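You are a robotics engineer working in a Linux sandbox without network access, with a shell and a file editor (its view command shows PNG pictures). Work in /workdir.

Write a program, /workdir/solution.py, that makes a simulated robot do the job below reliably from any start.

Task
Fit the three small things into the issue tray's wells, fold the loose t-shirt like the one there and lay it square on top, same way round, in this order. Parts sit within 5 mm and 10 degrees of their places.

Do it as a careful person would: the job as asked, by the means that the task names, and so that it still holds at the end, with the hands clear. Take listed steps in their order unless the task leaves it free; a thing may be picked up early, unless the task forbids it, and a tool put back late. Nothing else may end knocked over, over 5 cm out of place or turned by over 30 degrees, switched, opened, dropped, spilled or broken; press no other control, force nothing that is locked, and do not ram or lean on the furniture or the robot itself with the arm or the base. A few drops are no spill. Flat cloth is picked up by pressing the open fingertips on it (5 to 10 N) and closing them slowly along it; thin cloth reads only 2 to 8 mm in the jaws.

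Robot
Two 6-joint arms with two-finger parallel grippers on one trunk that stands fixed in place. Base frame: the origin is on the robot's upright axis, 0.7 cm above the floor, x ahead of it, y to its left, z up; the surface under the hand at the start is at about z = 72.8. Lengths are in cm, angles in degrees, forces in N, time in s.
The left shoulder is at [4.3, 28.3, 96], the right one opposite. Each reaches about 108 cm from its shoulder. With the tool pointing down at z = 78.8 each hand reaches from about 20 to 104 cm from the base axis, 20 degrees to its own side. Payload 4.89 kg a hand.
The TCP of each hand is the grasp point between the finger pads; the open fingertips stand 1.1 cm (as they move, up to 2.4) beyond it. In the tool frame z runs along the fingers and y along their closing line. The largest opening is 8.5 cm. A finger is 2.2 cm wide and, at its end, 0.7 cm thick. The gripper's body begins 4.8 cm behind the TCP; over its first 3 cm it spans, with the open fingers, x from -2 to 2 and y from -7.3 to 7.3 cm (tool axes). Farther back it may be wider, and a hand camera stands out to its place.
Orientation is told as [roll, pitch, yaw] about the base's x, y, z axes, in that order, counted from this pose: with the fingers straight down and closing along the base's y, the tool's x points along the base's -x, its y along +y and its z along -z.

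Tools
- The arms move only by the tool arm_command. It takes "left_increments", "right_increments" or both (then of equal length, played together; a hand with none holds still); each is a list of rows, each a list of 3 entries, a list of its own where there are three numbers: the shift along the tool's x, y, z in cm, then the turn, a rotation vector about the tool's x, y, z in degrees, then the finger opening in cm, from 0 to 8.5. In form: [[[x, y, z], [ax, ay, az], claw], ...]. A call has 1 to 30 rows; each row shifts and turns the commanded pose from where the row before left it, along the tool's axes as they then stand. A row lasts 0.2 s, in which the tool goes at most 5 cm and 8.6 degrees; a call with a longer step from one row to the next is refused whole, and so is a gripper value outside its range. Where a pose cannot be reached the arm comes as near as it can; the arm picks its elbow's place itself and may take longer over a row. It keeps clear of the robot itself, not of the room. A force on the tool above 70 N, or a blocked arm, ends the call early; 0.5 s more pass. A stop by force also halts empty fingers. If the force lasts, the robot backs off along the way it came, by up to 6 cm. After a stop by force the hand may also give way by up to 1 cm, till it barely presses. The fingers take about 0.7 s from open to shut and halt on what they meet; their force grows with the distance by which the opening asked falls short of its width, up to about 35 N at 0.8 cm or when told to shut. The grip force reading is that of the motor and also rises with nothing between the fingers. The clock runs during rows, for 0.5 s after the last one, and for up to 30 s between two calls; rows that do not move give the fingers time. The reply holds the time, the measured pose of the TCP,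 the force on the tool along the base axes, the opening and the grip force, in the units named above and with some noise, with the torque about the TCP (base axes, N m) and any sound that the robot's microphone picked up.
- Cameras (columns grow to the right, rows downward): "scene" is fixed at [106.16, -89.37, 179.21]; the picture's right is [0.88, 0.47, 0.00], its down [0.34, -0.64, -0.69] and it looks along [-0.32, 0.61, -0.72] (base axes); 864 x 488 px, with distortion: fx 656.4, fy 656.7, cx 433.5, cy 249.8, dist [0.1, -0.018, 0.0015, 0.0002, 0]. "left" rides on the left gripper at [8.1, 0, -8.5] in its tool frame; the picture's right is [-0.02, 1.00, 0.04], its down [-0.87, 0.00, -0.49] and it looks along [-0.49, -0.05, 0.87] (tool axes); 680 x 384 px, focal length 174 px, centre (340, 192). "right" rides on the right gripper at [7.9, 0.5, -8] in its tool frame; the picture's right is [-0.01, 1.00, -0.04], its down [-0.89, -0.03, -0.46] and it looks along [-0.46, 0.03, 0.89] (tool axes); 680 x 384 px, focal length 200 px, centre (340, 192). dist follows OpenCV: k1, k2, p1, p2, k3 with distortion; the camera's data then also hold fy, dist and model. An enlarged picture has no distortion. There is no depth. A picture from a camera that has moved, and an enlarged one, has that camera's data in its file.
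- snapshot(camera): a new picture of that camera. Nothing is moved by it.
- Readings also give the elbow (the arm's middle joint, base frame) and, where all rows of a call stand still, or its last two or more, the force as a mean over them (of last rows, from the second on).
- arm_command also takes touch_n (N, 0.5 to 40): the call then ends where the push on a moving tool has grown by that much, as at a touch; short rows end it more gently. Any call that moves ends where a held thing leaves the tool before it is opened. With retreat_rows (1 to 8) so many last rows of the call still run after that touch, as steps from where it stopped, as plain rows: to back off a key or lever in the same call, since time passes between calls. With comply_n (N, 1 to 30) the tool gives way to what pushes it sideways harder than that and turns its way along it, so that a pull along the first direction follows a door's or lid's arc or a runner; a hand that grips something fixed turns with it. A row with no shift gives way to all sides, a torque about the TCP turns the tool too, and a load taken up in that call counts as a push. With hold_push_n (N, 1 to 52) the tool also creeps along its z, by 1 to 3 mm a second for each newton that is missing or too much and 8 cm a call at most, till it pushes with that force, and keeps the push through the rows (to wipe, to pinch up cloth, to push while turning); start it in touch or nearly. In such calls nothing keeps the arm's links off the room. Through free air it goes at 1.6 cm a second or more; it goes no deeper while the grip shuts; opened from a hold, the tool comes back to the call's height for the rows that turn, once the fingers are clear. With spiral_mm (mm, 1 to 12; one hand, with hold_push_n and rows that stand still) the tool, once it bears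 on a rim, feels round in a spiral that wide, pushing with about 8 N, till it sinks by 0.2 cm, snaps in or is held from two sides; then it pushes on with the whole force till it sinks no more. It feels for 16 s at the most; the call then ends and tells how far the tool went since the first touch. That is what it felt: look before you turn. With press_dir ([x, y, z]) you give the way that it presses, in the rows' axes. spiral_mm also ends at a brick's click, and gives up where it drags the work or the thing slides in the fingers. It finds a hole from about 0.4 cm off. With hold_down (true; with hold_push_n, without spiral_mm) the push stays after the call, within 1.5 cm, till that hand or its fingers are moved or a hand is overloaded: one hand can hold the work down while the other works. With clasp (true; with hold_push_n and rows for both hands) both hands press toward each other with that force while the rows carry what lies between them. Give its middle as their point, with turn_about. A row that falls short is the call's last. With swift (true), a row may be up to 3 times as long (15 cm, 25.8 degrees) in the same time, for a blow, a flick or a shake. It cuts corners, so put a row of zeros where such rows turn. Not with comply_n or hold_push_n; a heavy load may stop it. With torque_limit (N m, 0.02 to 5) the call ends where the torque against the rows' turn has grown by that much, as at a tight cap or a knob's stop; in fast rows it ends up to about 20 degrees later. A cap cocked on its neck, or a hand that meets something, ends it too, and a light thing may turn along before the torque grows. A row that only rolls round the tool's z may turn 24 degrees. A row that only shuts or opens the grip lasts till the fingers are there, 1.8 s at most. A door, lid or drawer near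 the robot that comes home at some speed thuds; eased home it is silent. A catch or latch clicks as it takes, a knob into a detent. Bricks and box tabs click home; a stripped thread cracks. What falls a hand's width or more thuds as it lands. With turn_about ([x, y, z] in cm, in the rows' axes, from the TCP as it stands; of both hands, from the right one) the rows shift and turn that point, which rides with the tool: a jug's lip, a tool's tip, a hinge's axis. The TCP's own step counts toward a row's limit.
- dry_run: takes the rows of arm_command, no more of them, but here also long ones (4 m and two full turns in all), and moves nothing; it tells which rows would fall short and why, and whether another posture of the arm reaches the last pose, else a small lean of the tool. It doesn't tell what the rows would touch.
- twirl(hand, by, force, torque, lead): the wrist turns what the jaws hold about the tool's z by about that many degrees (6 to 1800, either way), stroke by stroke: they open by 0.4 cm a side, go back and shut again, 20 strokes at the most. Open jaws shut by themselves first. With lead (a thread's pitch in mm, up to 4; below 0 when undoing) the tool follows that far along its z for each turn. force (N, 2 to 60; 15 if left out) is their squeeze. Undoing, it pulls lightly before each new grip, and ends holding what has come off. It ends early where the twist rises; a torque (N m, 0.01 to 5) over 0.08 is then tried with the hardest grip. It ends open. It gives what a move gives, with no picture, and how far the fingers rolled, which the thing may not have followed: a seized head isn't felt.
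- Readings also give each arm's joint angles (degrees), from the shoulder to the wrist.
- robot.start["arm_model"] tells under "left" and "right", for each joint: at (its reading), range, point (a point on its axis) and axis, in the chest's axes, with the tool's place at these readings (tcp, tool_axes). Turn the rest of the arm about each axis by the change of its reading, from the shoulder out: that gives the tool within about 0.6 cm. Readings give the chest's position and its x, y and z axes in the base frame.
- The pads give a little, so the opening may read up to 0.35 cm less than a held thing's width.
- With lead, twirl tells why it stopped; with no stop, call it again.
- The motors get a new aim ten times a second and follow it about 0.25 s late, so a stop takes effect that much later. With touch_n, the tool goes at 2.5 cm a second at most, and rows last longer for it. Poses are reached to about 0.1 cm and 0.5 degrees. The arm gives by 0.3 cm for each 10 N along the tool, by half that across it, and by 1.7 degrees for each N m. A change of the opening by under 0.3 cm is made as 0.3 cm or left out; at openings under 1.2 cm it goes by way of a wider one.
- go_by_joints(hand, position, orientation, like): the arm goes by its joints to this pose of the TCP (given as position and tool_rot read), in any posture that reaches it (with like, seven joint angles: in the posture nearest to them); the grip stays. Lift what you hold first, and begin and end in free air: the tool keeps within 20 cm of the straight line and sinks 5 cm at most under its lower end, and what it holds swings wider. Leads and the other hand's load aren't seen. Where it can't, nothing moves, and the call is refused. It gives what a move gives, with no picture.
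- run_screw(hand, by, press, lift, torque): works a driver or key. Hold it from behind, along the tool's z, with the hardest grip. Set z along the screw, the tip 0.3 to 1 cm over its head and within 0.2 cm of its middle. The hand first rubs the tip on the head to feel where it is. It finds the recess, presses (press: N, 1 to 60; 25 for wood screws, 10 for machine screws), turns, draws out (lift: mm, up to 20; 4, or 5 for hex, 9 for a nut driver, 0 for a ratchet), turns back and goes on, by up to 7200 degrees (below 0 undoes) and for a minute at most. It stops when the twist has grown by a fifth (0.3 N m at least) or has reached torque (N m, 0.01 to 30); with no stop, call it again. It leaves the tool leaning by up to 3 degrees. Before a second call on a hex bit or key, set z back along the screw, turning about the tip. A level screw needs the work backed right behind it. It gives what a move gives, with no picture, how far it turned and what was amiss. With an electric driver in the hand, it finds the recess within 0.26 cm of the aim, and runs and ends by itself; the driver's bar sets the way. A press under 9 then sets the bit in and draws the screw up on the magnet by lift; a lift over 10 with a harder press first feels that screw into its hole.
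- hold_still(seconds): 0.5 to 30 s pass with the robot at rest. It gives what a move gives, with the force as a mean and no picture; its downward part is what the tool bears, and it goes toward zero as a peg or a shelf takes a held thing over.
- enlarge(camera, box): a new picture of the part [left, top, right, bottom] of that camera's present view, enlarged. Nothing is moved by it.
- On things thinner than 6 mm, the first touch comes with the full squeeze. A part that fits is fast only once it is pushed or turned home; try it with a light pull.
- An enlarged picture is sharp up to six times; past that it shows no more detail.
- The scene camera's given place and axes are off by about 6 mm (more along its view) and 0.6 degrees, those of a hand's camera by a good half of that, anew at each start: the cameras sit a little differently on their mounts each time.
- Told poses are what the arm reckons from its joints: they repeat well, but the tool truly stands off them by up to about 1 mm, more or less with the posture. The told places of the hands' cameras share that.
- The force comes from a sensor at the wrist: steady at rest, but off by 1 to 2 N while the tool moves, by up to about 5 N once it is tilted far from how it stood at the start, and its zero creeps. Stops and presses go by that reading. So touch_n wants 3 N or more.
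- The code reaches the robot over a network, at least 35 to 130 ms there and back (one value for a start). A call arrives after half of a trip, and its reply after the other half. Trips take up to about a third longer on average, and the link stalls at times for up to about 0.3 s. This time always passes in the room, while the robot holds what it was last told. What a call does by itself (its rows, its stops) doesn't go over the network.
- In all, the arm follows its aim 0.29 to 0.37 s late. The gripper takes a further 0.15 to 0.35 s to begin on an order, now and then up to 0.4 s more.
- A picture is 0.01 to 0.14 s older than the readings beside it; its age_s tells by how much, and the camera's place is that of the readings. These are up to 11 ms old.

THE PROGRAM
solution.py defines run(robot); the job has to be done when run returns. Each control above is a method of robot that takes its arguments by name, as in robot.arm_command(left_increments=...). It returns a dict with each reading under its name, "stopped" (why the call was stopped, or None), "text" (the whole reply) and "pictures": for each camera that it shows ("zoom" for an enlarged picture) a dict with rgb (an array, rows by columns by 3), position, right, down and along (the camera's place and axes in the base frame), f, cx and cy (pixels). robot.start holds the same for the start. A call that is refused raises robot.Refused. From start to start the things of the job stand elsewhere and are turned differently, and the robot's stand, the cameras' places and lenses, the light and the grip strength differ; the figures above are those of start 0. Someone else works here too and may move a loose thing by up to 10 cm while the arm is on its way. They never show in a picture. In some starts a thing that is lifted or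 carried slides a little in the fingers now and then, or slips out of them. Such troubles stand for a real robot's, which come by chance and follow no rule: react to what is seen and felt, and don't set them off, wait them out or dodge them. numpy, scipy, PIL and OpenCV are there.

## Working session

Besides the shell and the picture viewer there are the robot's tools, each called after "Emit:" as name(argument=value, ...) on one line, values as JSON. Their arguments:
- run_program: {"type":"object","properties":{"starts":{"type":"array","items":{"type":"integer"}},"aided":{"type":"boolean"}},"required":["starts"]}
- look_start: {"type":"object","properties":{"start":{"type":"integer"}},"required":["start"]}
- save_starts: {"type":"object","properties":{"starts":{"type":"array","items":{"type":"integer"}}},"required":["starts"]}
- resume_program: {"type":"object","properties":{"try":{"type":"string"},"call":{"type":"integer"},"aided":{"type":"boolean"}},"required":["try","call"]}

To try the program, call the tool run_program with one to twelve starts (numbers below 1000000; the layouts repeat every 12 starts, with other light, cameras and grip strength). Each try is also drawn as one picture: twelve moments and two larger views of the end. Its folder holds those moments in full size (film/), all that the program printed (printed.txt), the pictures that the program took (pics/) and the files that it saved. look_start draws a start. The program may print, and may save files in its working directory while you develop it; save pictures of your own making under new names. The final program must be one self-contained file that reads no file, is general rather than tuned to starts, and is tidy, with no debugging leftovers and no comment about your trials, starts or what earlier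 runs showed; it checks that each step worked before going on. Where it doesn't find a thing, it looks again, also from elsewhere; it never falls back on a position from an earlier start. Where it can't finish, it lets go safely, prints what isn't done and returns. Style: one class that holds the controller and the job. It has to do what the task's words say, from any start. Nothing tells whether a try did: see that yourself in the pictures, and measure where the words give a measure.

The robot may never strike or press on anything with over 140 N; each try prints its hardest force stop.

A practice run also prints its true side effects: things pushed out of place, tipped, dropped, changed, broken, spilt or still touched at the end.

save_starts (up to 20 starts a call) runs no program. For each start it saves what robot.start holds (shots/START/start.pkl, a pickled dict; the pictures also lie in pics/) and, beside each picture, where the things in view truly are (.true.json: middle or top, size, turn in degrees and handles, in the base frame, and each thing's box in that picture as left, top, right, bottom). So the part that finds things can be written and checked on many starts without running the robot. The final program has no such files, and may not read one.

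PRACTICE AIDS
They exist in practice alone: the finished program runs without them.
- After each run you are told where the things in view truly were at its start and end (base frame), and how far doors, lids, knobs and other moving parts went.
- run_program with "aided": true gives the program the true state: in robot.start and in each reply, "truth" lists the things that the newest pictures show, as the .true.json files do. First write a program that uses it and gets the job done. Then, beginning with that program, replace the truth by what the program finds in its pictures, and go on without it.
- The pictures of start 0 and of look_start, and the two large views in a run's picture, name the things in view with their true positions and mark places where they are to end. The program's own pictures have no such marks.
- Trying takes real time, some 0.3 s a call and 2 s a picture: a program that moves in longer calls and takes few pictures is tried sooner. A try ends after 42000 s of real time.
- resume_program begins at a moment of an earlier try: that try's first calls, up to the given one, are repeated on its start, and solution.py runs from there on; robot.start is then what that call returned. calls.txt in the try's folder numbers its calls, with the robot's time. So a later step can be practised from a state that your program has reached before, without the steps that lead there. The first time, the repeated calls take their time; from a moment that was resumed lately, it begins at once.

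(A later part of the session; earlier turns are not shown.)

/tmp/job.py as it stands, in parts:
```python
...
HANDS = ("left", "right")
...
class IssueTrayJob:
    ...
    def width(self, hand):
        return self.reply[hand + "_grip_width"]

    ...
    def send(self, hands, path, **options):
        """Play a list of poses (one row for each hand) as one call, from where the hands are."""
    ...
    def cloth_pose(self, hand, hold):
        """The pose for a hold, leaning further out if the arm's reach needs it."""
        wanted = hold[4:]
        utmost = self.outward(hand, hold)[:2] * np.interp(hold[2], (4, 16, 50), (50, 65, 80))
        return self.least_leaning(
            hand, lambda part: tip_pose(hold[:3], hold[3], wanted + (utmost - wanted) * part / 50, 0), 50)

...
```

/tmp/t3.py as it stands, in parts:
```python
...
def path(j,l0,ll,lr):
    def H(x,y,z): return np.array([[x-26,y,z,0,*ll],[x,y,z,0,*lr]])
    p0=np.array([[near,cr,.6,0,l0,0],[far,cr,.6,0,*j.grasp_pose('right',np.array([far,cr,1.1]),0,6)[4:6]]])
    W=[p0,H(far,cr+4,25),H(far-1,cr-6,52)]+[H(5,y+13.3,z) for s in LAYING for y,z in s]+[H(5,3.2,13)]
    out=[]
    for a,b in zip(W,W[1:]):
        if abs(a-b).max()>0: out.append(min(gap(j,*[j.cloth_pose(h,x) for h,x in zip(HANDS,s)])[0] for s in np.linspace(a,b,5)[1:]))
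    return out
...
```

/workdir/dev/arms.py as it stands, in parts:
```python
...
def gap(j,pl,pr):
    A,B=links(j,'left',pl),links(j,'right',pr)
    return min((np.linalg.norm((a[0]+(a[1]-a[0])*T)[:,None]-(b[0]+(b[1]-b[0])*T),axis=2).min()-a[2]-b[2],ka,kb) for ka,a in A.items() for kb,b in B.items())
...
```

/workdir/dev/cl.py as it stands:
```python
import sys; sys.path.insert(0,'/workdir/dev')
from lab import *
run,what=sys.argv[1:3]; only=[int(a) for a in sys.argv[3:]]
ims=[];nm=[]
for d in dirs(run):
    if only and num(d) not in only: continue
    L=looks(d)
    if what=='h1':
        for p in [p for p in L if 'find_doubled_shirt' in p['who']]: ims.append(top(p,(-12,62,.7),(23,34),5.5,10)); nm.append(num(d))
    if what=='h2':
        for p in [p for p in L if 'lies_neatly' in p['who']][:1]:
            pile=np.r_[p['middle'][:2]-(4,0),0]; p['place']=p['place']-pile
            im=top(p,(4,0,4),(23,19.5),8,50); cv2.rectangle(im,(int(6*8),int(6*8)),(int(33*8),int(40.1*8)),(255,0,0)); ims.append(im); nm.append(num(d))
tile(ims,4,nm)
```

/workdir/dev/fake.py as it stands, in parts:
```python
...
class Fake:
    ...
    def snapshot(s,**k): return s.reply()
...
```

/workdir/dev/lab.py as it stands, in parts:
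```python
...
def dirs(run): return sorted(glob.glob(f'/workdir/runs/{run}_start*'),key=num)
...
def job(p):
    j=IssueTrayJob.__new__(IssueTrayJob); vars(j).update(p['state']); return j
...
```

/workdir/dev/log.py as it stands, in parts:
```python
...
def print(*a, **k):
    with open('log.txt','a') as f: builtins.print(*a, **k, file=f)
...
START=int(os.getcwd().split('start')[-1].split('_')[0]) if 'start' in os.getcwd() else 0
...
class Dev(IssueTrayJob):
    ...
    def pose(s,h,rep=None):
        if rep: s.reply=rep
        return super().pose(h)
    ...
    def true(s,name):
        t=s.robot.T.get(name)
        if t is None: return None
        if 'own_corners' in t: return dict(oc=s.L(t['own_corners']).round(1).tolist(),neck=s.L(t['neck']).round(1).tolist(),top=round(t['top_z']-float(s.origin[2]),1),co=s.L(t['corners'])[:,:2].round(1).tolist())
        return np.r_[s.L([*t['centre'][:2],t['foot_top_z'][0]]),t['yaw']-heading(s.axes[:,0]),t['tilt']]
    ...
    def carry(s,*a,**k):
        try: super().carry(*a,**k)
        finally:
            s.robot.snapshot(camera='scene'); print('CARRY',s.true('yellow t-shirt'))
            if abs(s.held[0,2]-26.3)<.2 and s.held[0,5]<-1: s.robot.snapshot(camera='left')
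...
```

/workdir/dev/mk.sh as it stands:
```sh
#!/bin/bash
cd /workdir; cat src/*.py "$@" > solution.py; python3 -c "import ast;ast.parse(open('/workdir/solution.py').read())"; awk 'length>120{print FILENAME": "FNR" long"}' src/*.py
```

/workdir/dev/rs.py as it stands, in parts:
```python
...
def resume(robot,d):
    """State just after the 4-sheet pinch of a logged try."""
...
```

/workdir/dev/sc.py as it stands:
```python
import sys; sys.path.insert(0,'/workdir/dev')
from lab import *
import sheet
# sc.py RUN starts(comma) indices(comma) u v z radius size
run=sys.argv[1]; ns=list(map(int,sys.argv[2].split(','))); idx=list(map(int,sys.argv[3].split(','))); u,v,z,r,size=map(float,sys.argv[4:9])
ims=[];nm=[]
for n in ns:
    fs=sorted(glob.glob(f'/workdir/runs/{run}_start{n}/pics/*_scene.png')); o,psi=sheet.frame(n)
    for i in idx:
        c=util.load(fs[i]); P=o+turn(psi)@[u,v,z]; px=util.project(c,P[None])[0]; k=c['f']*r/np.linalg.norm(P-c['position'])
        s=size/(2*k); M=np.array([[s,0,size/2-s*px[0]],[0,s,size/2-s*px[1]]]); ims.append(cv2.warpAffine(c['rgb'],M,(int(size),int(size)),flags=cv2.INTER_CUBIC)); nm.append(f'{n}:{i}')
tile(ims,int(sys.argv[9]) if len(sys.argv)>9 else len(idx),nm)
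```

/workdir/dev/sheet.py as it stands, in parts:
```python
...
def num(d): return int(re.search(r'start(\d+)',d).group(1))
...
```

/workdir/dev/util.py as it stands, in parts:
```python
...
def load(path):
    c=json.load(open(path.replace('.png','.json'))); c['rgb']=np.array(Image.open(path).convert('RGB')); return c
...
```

View /workdir/pics/o.png

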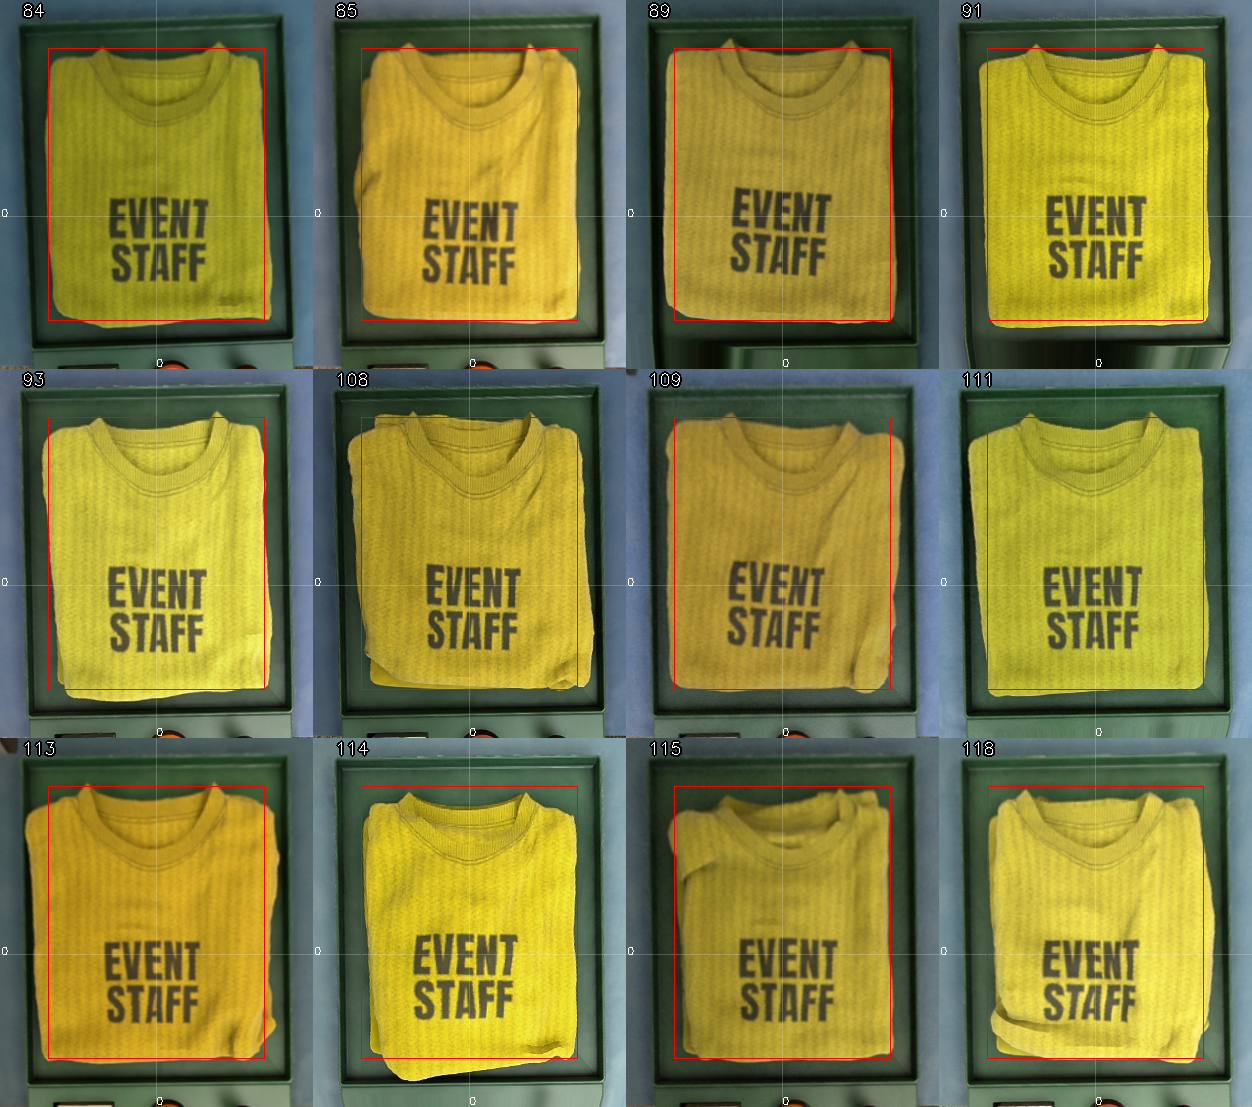

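View /workdir/pics/o2.png

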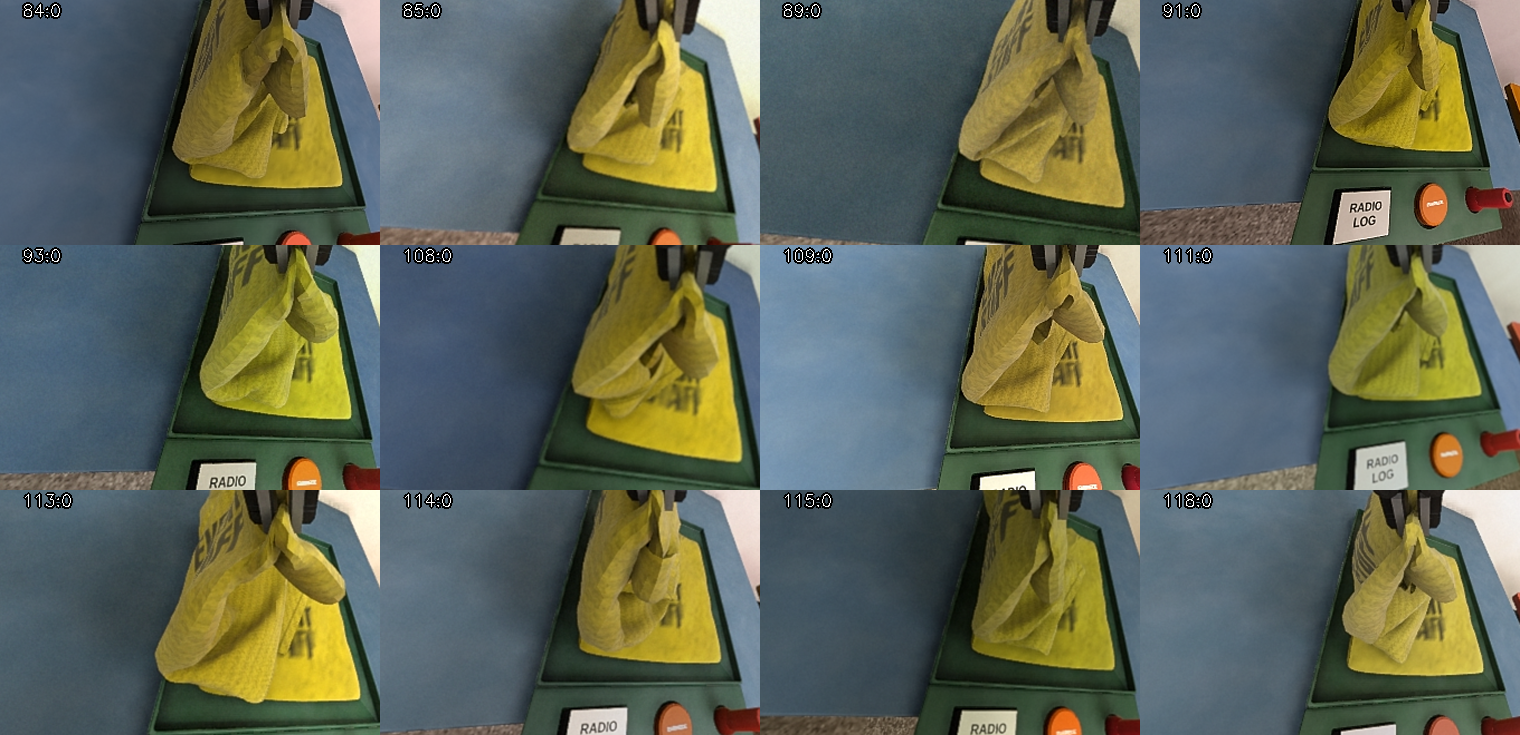

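```bash
cd /workdir; grep -B1 "STOP" runs/023_start113/log.txt | cut -c1-330; python3 dev/sc.py 023 113,118,109,89 4,5,6,7 -4 22 28 34 380; cp pics/o.png pics/o2.png; python3 dev/cl.py 023 h1; for s in 113 118 109 89 93; do grep "CARRY" runs/023_start$s/log.txt | tail -5 | python3 -c "
import sys
print($s,[eval(l[6:])['oc'][2] for l in sys.stdin])"; done
```

```text
#69 [194s t=103.1] seat>bring_to_well>lower n=1 | r [-21.5, -1.0, 6.5, 16.1, 0.1, -0.3] F[0.3, 0.0, 0.0] w5.19
#70 [197s t=105.6] seat>bring_to_well>lower n=8 | r [-21.5, -1.0, 3.7, 16.1, 0.1, -0.3] F[-0.7, 0.2, 1.3] w5.19 STOP stopped in row 8 (right hand): the force on the tool changed by as much as was asked; the commanded pose now lies on the row's line, as far along as the tool got
--
#80 [232s t=122.0] pinch>pinch>go n=2 | l [10.5, 69.4, 3.3, -22.0, 25.0, -10.2] F[-0.8, -1.8, 1.1] w3.12 | r [-2.8, 33.7, 3.0, -22.0, 0.1, -0.1] F[-0.2, 0.1, 0.3] w4.51
#81 [369s t=125.2] straighten>pinch>pinch>rub n=8 | l [10.6, 69.3, 3.2, -22.1, 24.9, -10.4] F[-2.1, -3.5, 2.1] w1.17 | r [-2.7, 33.9, 2.8, -22.2, 0.4, 0.2] F[0.5, 1.1, 1.4] w0.97 STOP stopped in row 7 (left hand): the held thing left the tool; the commanded pose is now the measured one
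113 [[-16.6, 43.1, 0.6], [-17.9, 42.4, 47.5], [-12.4, 6.0, 49.4], [-12.2, 27.7, 22.4], [-12.3, 5.8, 3.4]]
118 [[-13.5, 41.7, 0.3], [-14.5, 41.5, 46.8], [-8.9, 5.7, 48.3], [-8.8, 27.6, 21.4], [-8.9, 6.7, 4.9]]
109 [[-13.4, 46.7, 0.6], [-14.4, 42.8, 50.2], [-8.8, 5.8, 51.7], [-8.7, 27.4, 24.8], [-6.5, 12.5, 4.3]]
89 [[-11.0, 41.5, 0.5], [-11.2, 40.4, 32.8], [-5.6, 3.4, 34.9], [-5.3, 26.4, 7.4], [-5.5, 20.6, 3.3]]
93 [[-10.4, 41.2, 0.4], [-10.3, 39.7, 32.9], [-5.1, 3.6, 34.9], [-5.1, 25.5, 7.7], [-5.2, 19.2, 4.3]]
```

View /workdir/pics/o.png

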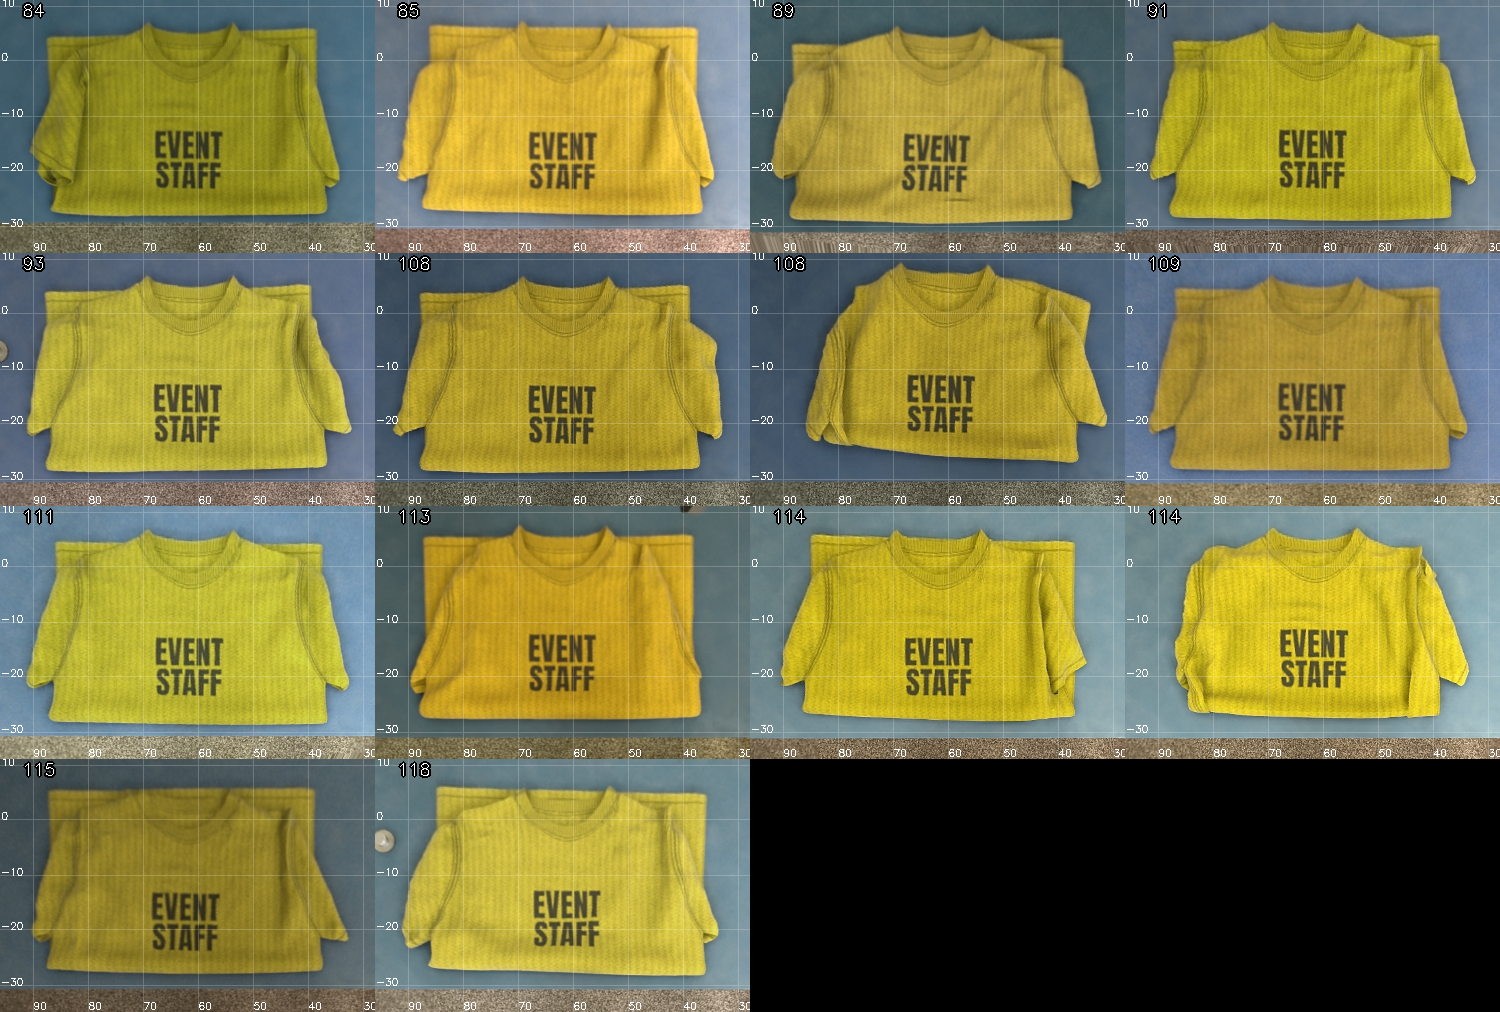

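View /workdir/pics/o2.png

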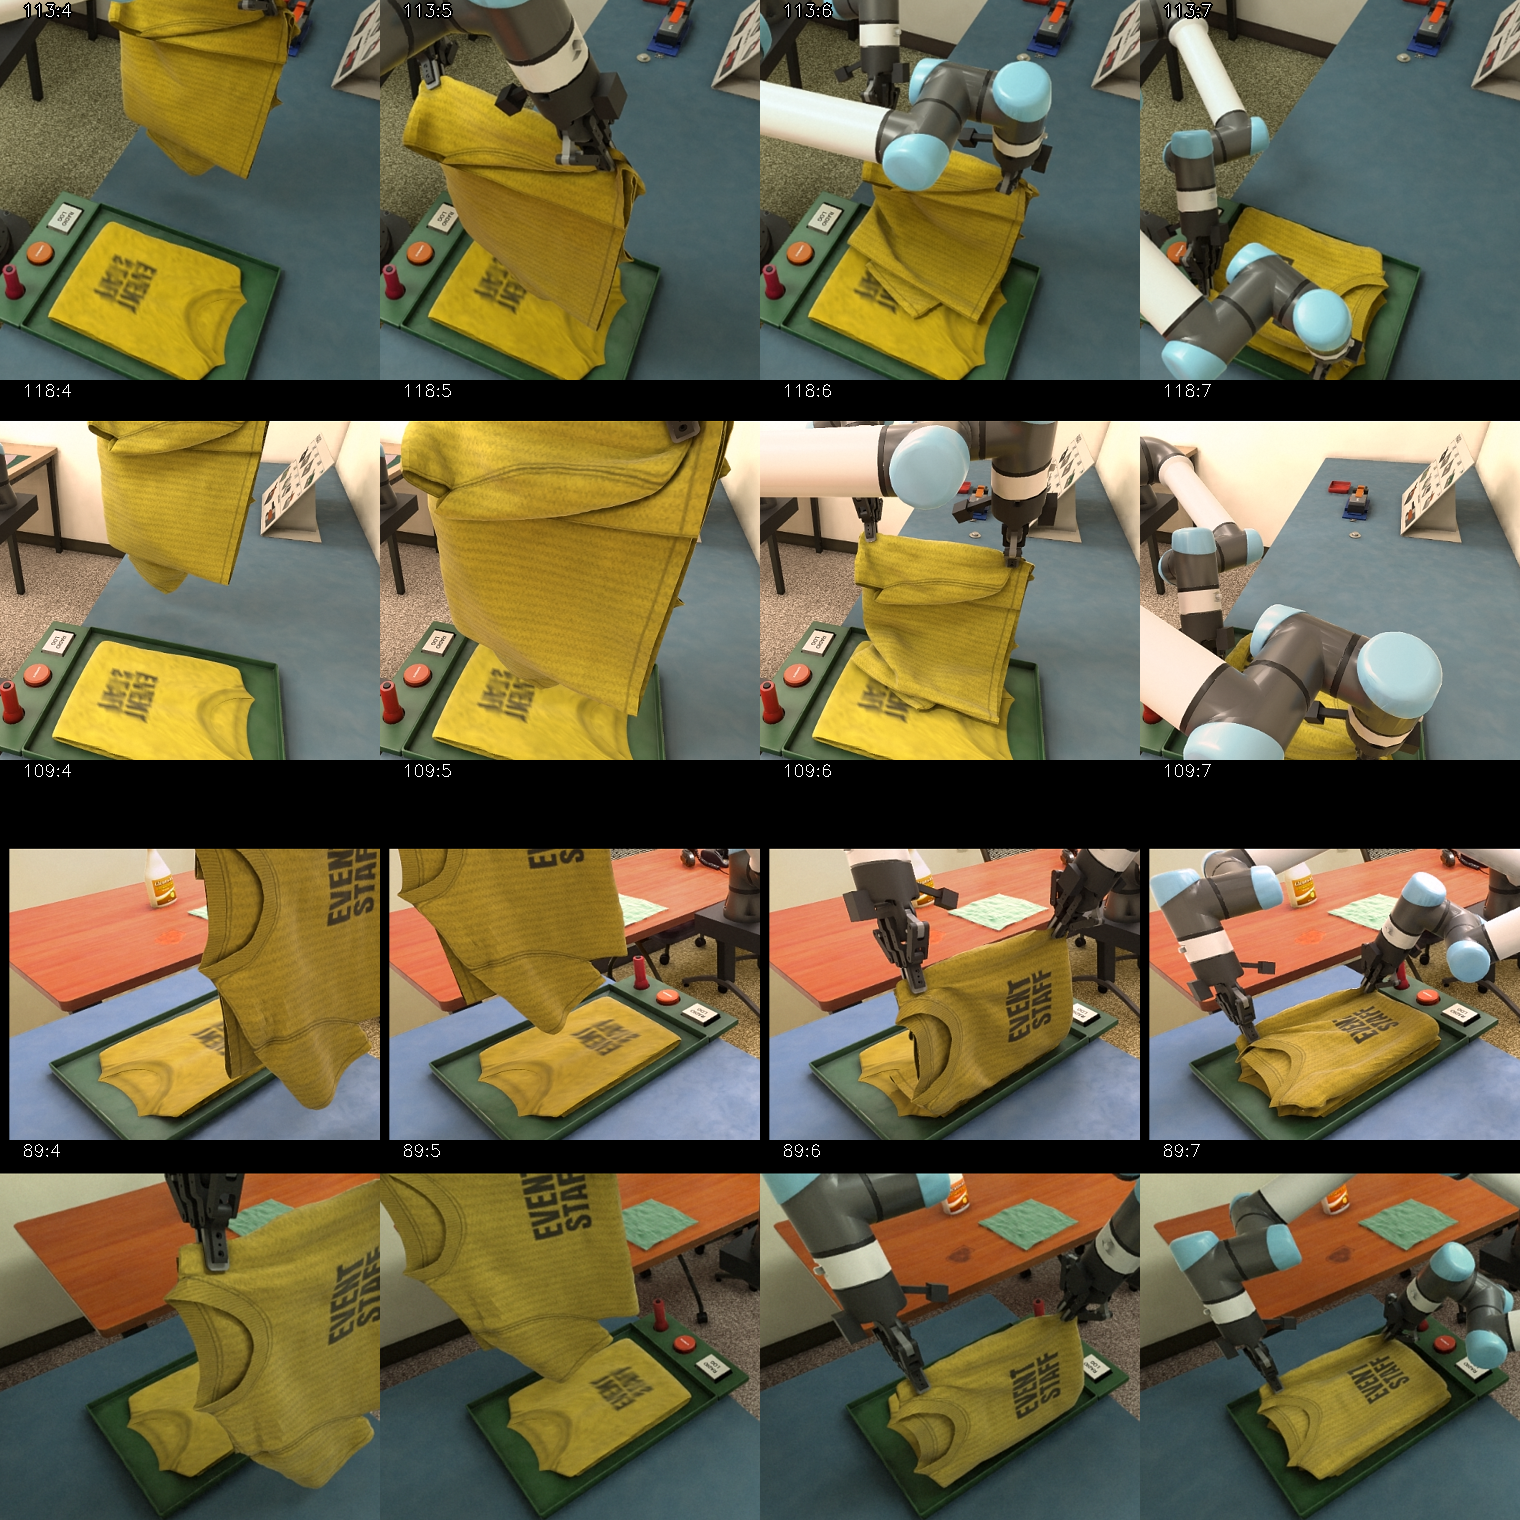

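```bash
cd /workdir; cat > dev/sl.py <<'E'
import sys; sys.path.insert(0,'/workdir/dev')
from lab import *
for run in sys.argv[1:]:
  out=[]
  for d in dirs(run):
    if not os.path.exists(d+'/log.txt'): continue
    L=open(d+'/log.txt').read().splitlines()
    i=[k for k,l in enumerate(L) if l.startswith('PINCH') and l.endswith(' 4')]
    if not i: continue
    a=[eval(l[6:]) for l in L[:i[0]] if l.startswith('CARRY')]; b=[eval(l[6:]) for l in L[i[0]:] if l.startswith('CARRY')]
    if not a or len(b)<2: continue
    out.append(f"{num(d)}:({a[-1]['oc'][2][0]:.0f},{a[-1]['oc'][2][1]:.0f},{a[-1]['oc'][2][2]:.0f})->{b[0]['oc'][2][2]:.0f},{b[1]['oc'][2][2]:.0f}{'*' if b[1]['oc'][2][2]>41 else ''} L{b[1]['oc'][3][2]:.0f}")
  print(run,' '.join(out))
E
python3 dev/sl.py 012 013 014 015 017 018 019 020 023; grep -h -A12 "def fold_onto_pile" runs/017_start84/solution.py | tail -9;  grep -h -A8 "def holds(x, y, z, place" runs/017_start84/solution.py
```

```text
012 
013 
014 
015 12:(-15,40,0)->33,35 L6 16:(-12,41,1)->33,35 L7 38:(-11,42,1)->34,38 L9 39:(-11,49,0)->35,36 L7 43:(-15,41,0)->34,36 L6 45:(-14,43,0)->33,35 L7 49:(-13,43,1)->35,36 L7 58:(-13,45,1)->33,35 L7 78:(-13,37,0)->35,37 L6 80:(-15,42,0)->33,37 L8 83:(-9,42,0)->50,53* L10
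017 84:(-14,43,0)->32,36 L8 85:(-11,42,0)->34,37 L10 86:(-12,45,1)->33,35 L8 87:(-14,45,1)->32,35 L8 88:(-13,44,0)->32,35 L8 89:(-11,44,1)->33,35 L8 90:(-15,41,1)->32,36 L8 91:(-10,41,1)->32,35 L9 93:(-12,43,0)->33,36 L9 94:(-14,44,1)->33,36 L9
018 96:(-13,44,0)->33,36 L8 97:(-14,44,1)->33,35 L8 98:(-16,39,0)->33,36 L8 99:(-14,44,0)->32,35 L9 100:(-14,42,0)->47,50* L8 101:(-16,44,0)->33,35 L8 102:(-15,44,0)->33,36 L8 103:(-13,45,0)->33,36 L8 104:(-13,39,0)->33,36 L8 105:(-14,45,0)->33,36 L8 106:(-14,44,0)->33,36 L8 107:(-12,43,1)->32,35 L9
019 108:(-15,38,0)->41,44* L9 109:(-12,43,0)->33,35 L8 110:(-13,42,0)->33,36 L9 111:(-13,45,0)->50,53* L9 112:(-15,43,0)->32,35 L8 113:(-11,44,0)->33,36 L8 115:(-15,37,1)->32,35 L9 116:(-12,45,0)->32,36 L9 117:(-12,43,0)->33,36 L8 118:(-12,44,0)->50,52* L9 119:(-11,43,1)->33,35 L8
020 108:(-12,44,0)->33,36 L9 109:(-12,45,0)->33,36 L8 110:(-12,44,0)->33,36 L8 111:(-12,44,0)->33,36 L9 112:(-14,45,1)->32,35 L9 113:(-11,43,0)->33,36 L8 114:(-16,42,0)->33,35 L7 115:(-13,43,2)->32,35 L8 116:(-12,45,0)->33,36 L8 117:(-12,42,0)->33,36 L8 118:(-12,44,0)->33,36 L8 119:(-10,43,0)->33,35 L8
023 84:(-15,41,0)->33,35 L8 85:(-12,44,1)->32,34 L8 89:(-11,42,0)->33,35 L8 91:(-12,44,1)->33,35 L8 93:(-10,41,0)->33,35 L8 108:(-12,42,0)->33,35 L10 109:(-13,47,1)->50,52* L8 111:(-11,44,0)->33,35 L8 113:(-17,43,1)->48,49* L7 114:(-12,43,0)->33,34 L8 115:(-16,42,1)->32,34 L8 118:(-14,42,0)->47,48* L8
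        spots = {"left": np.array([(near, crease, 0.6)]), "right": np.array([(far, crease, 0.6)])}
        self.pinch(spots, 0, dict.fromkeys(HANDS, 6.0), 4)
        near, far = self.held[:, 0]
        span = far - near + 0.5
        target = (PILE_NEAR + PILE_FAR) / 2 + far - (fold + collar[0]) / 2 + 0.8

        def holds(x, y, z, place):
            return np.c_[placed([(x - span, y, z), (x, y, z)], place), [(place[3], 0)] * 2]

        def holds(x, y, z, place):
            return np.c_[placed([(x - span, y, z), (x, y, z)], place), [(place[3], 0)] * 2]

        self.carry(holds(far, crease + 4, 25, np.zeros(4)), holds(far - 1, crease - 6, 52, np.zeros(4)), speed=21)
        for stroke in LAYING:
            self.carry(*(holds(target, y, z, pile) for y, z in stroke), speed=15)
        self.held = None
        self.let_go(HANDS, 4)
```

```bash
cd /workdir; for s in 109 113 118; do grep -A4 "^PINCH.* 4$" runs/023_start$s/log.txt | cut -c1-170; done; cat > dev/r1.py <<'E'
def run(robot):
    s=resume(robot,f'023_start{START}'); span=s.far-s.near+.5
    def holds(y,z,L=(16,-30),R=(0,20),slack=0): return np.c_[[(s.far-1-span+slack/2,s.crease+y,z),(s.far-1-slack/2,s.crease+y,z)],[0,0],[L,R]]
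    s.held=holds(-6,52)
    def say(t):
        s.robot.snapshot(camera='scene'); builtins.print(t,round(s.true('yellow t-shirt')['oc'][2][2]-s.held[0,2],1),s.width('left'),s.width('right'),end='; ')
    s.carry(holds(4,48,(24,0)),speed=20); say('upright')
    s.carry(holds(6,48,(24,25),(0,40)),speed=20); say('lean+')
    s.carry(holds(6,48,(24,0),(0,20),5),speed=20); say('slack')
    s.carry(holds(6,48,(24,0),(0,20)),speed=20); say('taut')
    P=np.array([s.pose(h) for h in HANDS])
    s.send(HANDS,[P+(0,0,d,0,0,0,0) for d in(-4.8,0,-4.8,0,-4.8,0)]); say('bob')
    s.send(HANDS,[P+(0,d,0,0,0,0,0) for d in(4.8,0,4.8,0,4.8,0)]); say('wag')
    s.send(HANDS,[P+(0,0,d,0,0,0,0) for d in(-12,0,-12,0,-12,0)],swift=True); say('swift bob')
E
dev/mk.sh dev/log.py dev/rs.py dev/r1.py; python3 - <<'E'
import sys; sys.path.insert(0,'dev')
from lab import *
import arms
for n in range(12):
    j=job(pickle.load(open(sorted(glob.glob(f'runs/018_start{96+n}/look*.pkl'))[-1],'rb')))
    o=[]
    for y,z,L,R,sl in((4,25,(24,0),(0,20),0),(4,48,(24,0),(0,20),0),(6,25,(24,25),(0,40),0),(6,48,(24,25),(0,40),0),(6,48,(24,0),(0,20),5)):
        g=arms.gap(j,j.cloth_pose('left',np.r_[-27+sl/2,48.7+y,z,0,L]),j.cloth_pose('right',np.r_[-.5-sl/2,48.7+y,z,0,R])); o.append(round(float(g[0]),1))
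    print(n,o)
E
```

```text
PINCH [-25.4  49.    0.6] [ 0.7 49.   0.6] 0 {'left': 24.0, 'right': 0.0} {'left': 6.0, 'right': 6.6} 4
#104 [982s t=172.4] pinch>pinch>go n=13 | l [-26.3, 49.0, 9.1, -0.2, 23.7, 0.1] F[0.8, 0.5, -0.1] w6.05 | r [0.4, 48.9, 8.9, -0.3, 17.1, -0.4] F[0.8, -0.3, 0.8] w6.64
#105 [1000s t=173.6] pinch>pinch>go n=2 | l [-26.1, 49.0, 3.3, -0.1, 24.3, 0.1] F[0.6, 0.4, 0.9] w6.05 | r [0.2, 49.1, 3.2, 0.2, 16.9, 0.3] F[0.3, -0.1, 1.2] w6.64
#106 [1401s t=182.5] fold_onto_pile>pinch>pinch>rub n=10 | l [-25.6, 49.0, 3.0, -0.0, 24.5, -0.0] F[0.2, -0.7, 11.4] w0.77 | r [0.6, 49.1, 3.0, 0.1, 17.6, 0.6] F[0.5, -0.
#107 [1521s t=185.8] carry>carry>go n=13 | l [-27.2, 44.3, 54.0, 0.2, 15.6, -29.6] F[2.0, -0.6, -0.9] w0.64 | r [-1.2, 42.1, 53.8, -0.0, 31.2, 28.6] F[-2.1, -1.0, 0.3] w0
PINCH [-24.8  49.    0.6] [ 1.17 49.    0.6 ] 0 {'left': 24.0, 'right': 0.0} {'left': 6.0, 'right': 6.6} 4
#109 [1221s t=180.9] pinch>pinch>go n=14 | l [-25.8, 48.8, 9.4, 0.1, 23.7, 0.0] F[-0.8, -1.7, 0.3] w6.01 | r [1.1, 49.1, 8.9, 0.2, 1.0, 0.0] F[-0.5, -0.2, -0.1] w6.64
#110 [1232s t=182.1] pinch>pinch>go n=2 | l [-25.5, 49.0, 3.4, 0.0, 23.9, -0.1] F[-0.4, -1.4, 0.4] w6.01 | r [1.2, 49.0, 2.9, 0.2, 1.1, 0.1] F[0.1, 0.3, 0.0] w6.64
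#111 [1443s t=188.0] fold_onto_pile>pinch>pinch>rub n=10 | l [-25.1, 48.9, 3.1, -0.1, 24.6, -0.4] F[1.4, -2.7, 10.8] w0.79 | r [1.3, 49.0, 2.8, -0.2, 1.2, 0.4] F[-0.8, -1
#112 [1569s t=191.6] carry>carry>go n=13 | l [-26.7, 44.1, 54.0, -0.0, 15.5, -29.9] F[-0.8, -1.3, 0.6] w0.73 | r [-0.7, 42.2, 54.0, 0.2, 20.7, 25.4] F[-1.3, 0.0, 1.2] w0.
PINCH [-25.2  48.    0.6] [ 0.7 48.   0.6] 0 {'left': 24.0, 'right': 0.0} {'left': 6.0, 'right': 6.6} 4
#104 [1057s t=177.2] pinch>pinch>go n=14 | l [-26.0, 47.9, 9.3, -0.0, 23.9, 0.1] F[0.1, 1.6, 3.1] w6.05 | r [0.3, 48.1, 9.0, 0.1, 11.8, 0.1] F[0.6, 0.1, 0.4] w6.65
#105 [1071s t=178.3] pinch>pinch>go n=2 | l [-26.0, 48.1, 3.4, -0.1, 24.0, -0.0] F[-0.1, 0.8, 2.9] w6.05 | r [0.4, 48.0, 3.2, 0.1, 12.1, 0.2] F[0.0, -0.3, 0.8] w6.65
#106 [1496s t=191.1] fold_onto_pile>pinch>pinch>rub n=10 | l [-25.5, 48.0, 2.9, 0.3, 24.3, -0.3] F[0.0, 1.4, 12.3] w0.66 | r [0.6, 48.0, 2.9, -0.2, 12.6, -0.0] F[1.3, -0.
#107 [1607s t=194.4] carry>carry>go n=13 | l [-27.1, 43.0, 54.1, -0.2, 15.5, -29.5] F[2.0, -1.5, 1.3] w0.63 | r [-1.0, 40.8, 53.8, 0.1, 27.6, 27.1] F[-3.0, -1.3, -0.3] w0
0 [15.2, 11.6, 13.0, 12.1, 9.1]
1 [14.8, 11.2, 13.9, 11.2, 9.0]
2 [16.5, 12.7, 11.5, 13.9, 9.4]
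3 [15.0, 10.7, 12.2, 11.1, 8.9]
4 [14.2, 10.2, 12.5, 10.4, 8.9]
5 [16.9, 12.6, 10.2, 14.0, 9.5]
6 [15.0, 10.8, 11.7, 11.2, 8.9]
7 [14.8, 10.6, 12.9, 10.8, 8.9]
8 [16.4, 12.2, 10.2, 13.3, 9.4]
9 [15.3, 11.5, 12.9, 12.0, 9.1]
10 [15.3, 10.9, 11.8, 11.6, 9.0]
11 [12.3, 10.2, 12.8, 9.5, 9.1]
```

```bash
cd /workdir; ls; ls src dev; wc -l src/*; cat dev/r1.py; cat dev/rs.py; cat dev/mk.sh
```

```text
dev
pics
runs
shots
solution.py
src
start0
dev:
arms.py
base.py
c1.py
c2.py
c3.py
c4.py
c5.py
c6.py
cl.py
co.py
cv.py
e1.py
e2.py
e3.py
e4.py
e5.py
e6.py
ed.py
fake.py
fake2.py
hm.py
k3.py
lab.py
lay.py
lg.py
lg.sh
log.py
mk.sh
r1.py
refit.py
rs.py
sc.py
sheet.py
sl.py
sm.py
tl.py
tz.py
util.py
z.py

src:
a_head.py
a_vision.py
a_world.py
b_ctrl.py
c_tray.py
d_small.py
e_shirt.py
f_run.py
   60 src/a_head.py
  113 src/a_vision.py
   53 src/a_world.py
  200 src/b_ctrl.py
   79 src/c_tray.py
  134 src/d_small.py
  190 src/e_shirt.py
   38 src/f_run.py
  867 total
def run(robot):
    s=resume(robot,f'023_start{START}'); span=s.far-s.near+.5
    def holds(y,z,L=(16,-30),R=(0,20),slack=0): return np.c_[[(s.far-1-span+slack/2,s.crease+y,z),(s.far-1-slack/2,s.crease+y,z)],[0,0],[L,R]]
    s.held=holds(-6,52)
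    def say(t):
        s.robot.snapshot(camera='scene'); builtins.print(t,round(s.true('yellow t-shirt')['oc'][2][2]-s.held[0,2],1),s.width('left'),s.width('right'),end='; ')
    s.carry(holds(4,48,(24,0)),speed=20); say('upright')
    s.carry(holds(6,48,(24,25),(0,40)),speed=20); say('lean+')
    s.carry(holds(6,48,(24,0),(0,20),5),speed=20); say('slack')
    s.carry(holds(6,48,(24,0),(0,20)),speed=20); say('taut')
    P=np.array([s.pose(h) for h in HANDS])
    s.send(HANDS,[P+(0,0,d,0,0,0,0) for d in(-4.8,0,-4.8,0,-4.8,0)]); say('bob')
    s.send(HANDS,[P+(0,d,0,0,0,0,0) for d in(4.8,0,4.8,0,4.8,0)]); say('wag')
    s.send(HANDS,[P+(0,0,d,0,0,0,0) for d in(-12,0,-12,0,-12,0)],swift=True); say('swift bob')
import glob,re
def resume(robot,d):
    """State just after the 4-sheet pinch of a logged try."""
    d='/workdir/runs/'+d
    if 'right' not in robot.start.get('pictures',{}):
        robot.start['pictures']=robot.snapshot(camera='right')['pictures']
    s=Dev(robot)
    L=[pickle.load(open(f,'rb')) for f in sorted(glob.glob(d+'/look*.pkl'))]
    vars(s).update([p for p in L if 'find_pile' in p['who'] and 'stack_shirt' in p['who']][-1]['state'])
    t=open(d+'/log.txt').read()
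    nums=lambda l:[float(x) for x in re.findall(r'-?\d+\.\d*',l.replace('float64',''))]
    a=nums(re.findall('FIND_DOUBLED.*',t)[-1]); s.collar,s.fold=np.array(a[:4]),a[4]
    s.pile=np.array(nums(re.findall('FIND_PILE.*',t)[-1])[:4])
    s.opening={'left':0,'right':0}
    s.crease=s.collar[1]-PILE_HALF+.2; s.near,s.far=s.fold+2.8,s.collar[0]-5.6
    s.held=np.array([np.r_[x,s.crease,.6,s.pose(h)[3:6]] for h,x in zip(HANDS,(s.near,s.far))])
    s.target=(PILE_NEAR+PILE_FAR)/2+s.far-(s.fold+s.collar[0])/2+.6
    s.sc=json.load(open(d+'/pics/000_scene.json'))
    return s
def shot(s,mid=(-9,18,17),r=25):
    c=s.sc; P=s.origin+s.axes@np.array(mid,float)-c['position']; l=np.array([P@c[k] for k in('right','down','along')])
    u,v=c['f']*l[:2]/l[2]+(c['cx'],c['cy']); k=c['f']*r/l[2]
    s.robot.enlarge(camera='scene',box=[int(max(0,u-k)),int(max(0,v-k)),int(min(864,u+k)),int(min(488,v+k))])
def report(s,tag):
    t=s.true('yellow t-shirt'); pile=s.pile
    P=lambda q:((np.r_[q[:2],0]-pile[:3])@turn(pile[3]))[:2].round(1).tolist()
    C=np.array([P(c) for c in t['co']]); m=C.mean(0); C=[C[np.argmax((C-m)@q)].tolist() for q in ((-1,-1),(1,-1),(1,1),(-1,1))]
    builtins.print('LAY',tag,C,P(t['neck']),P(t['oc'][0]),t['top']); print('LAY',tag,C,P(t['neck']),P(t['oc'][0]),t['top'])
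Dev.carry=IssueTrayJob.carry
#!/bin/bash
cd /workdir; cat src/*.py "$@" > solution.py; python3 -c "import ast;ast.parse(open('/workdir/solution.py').read())"; awk 'length>120{print FILENAME": "FNR" long"}' src/*.py
```

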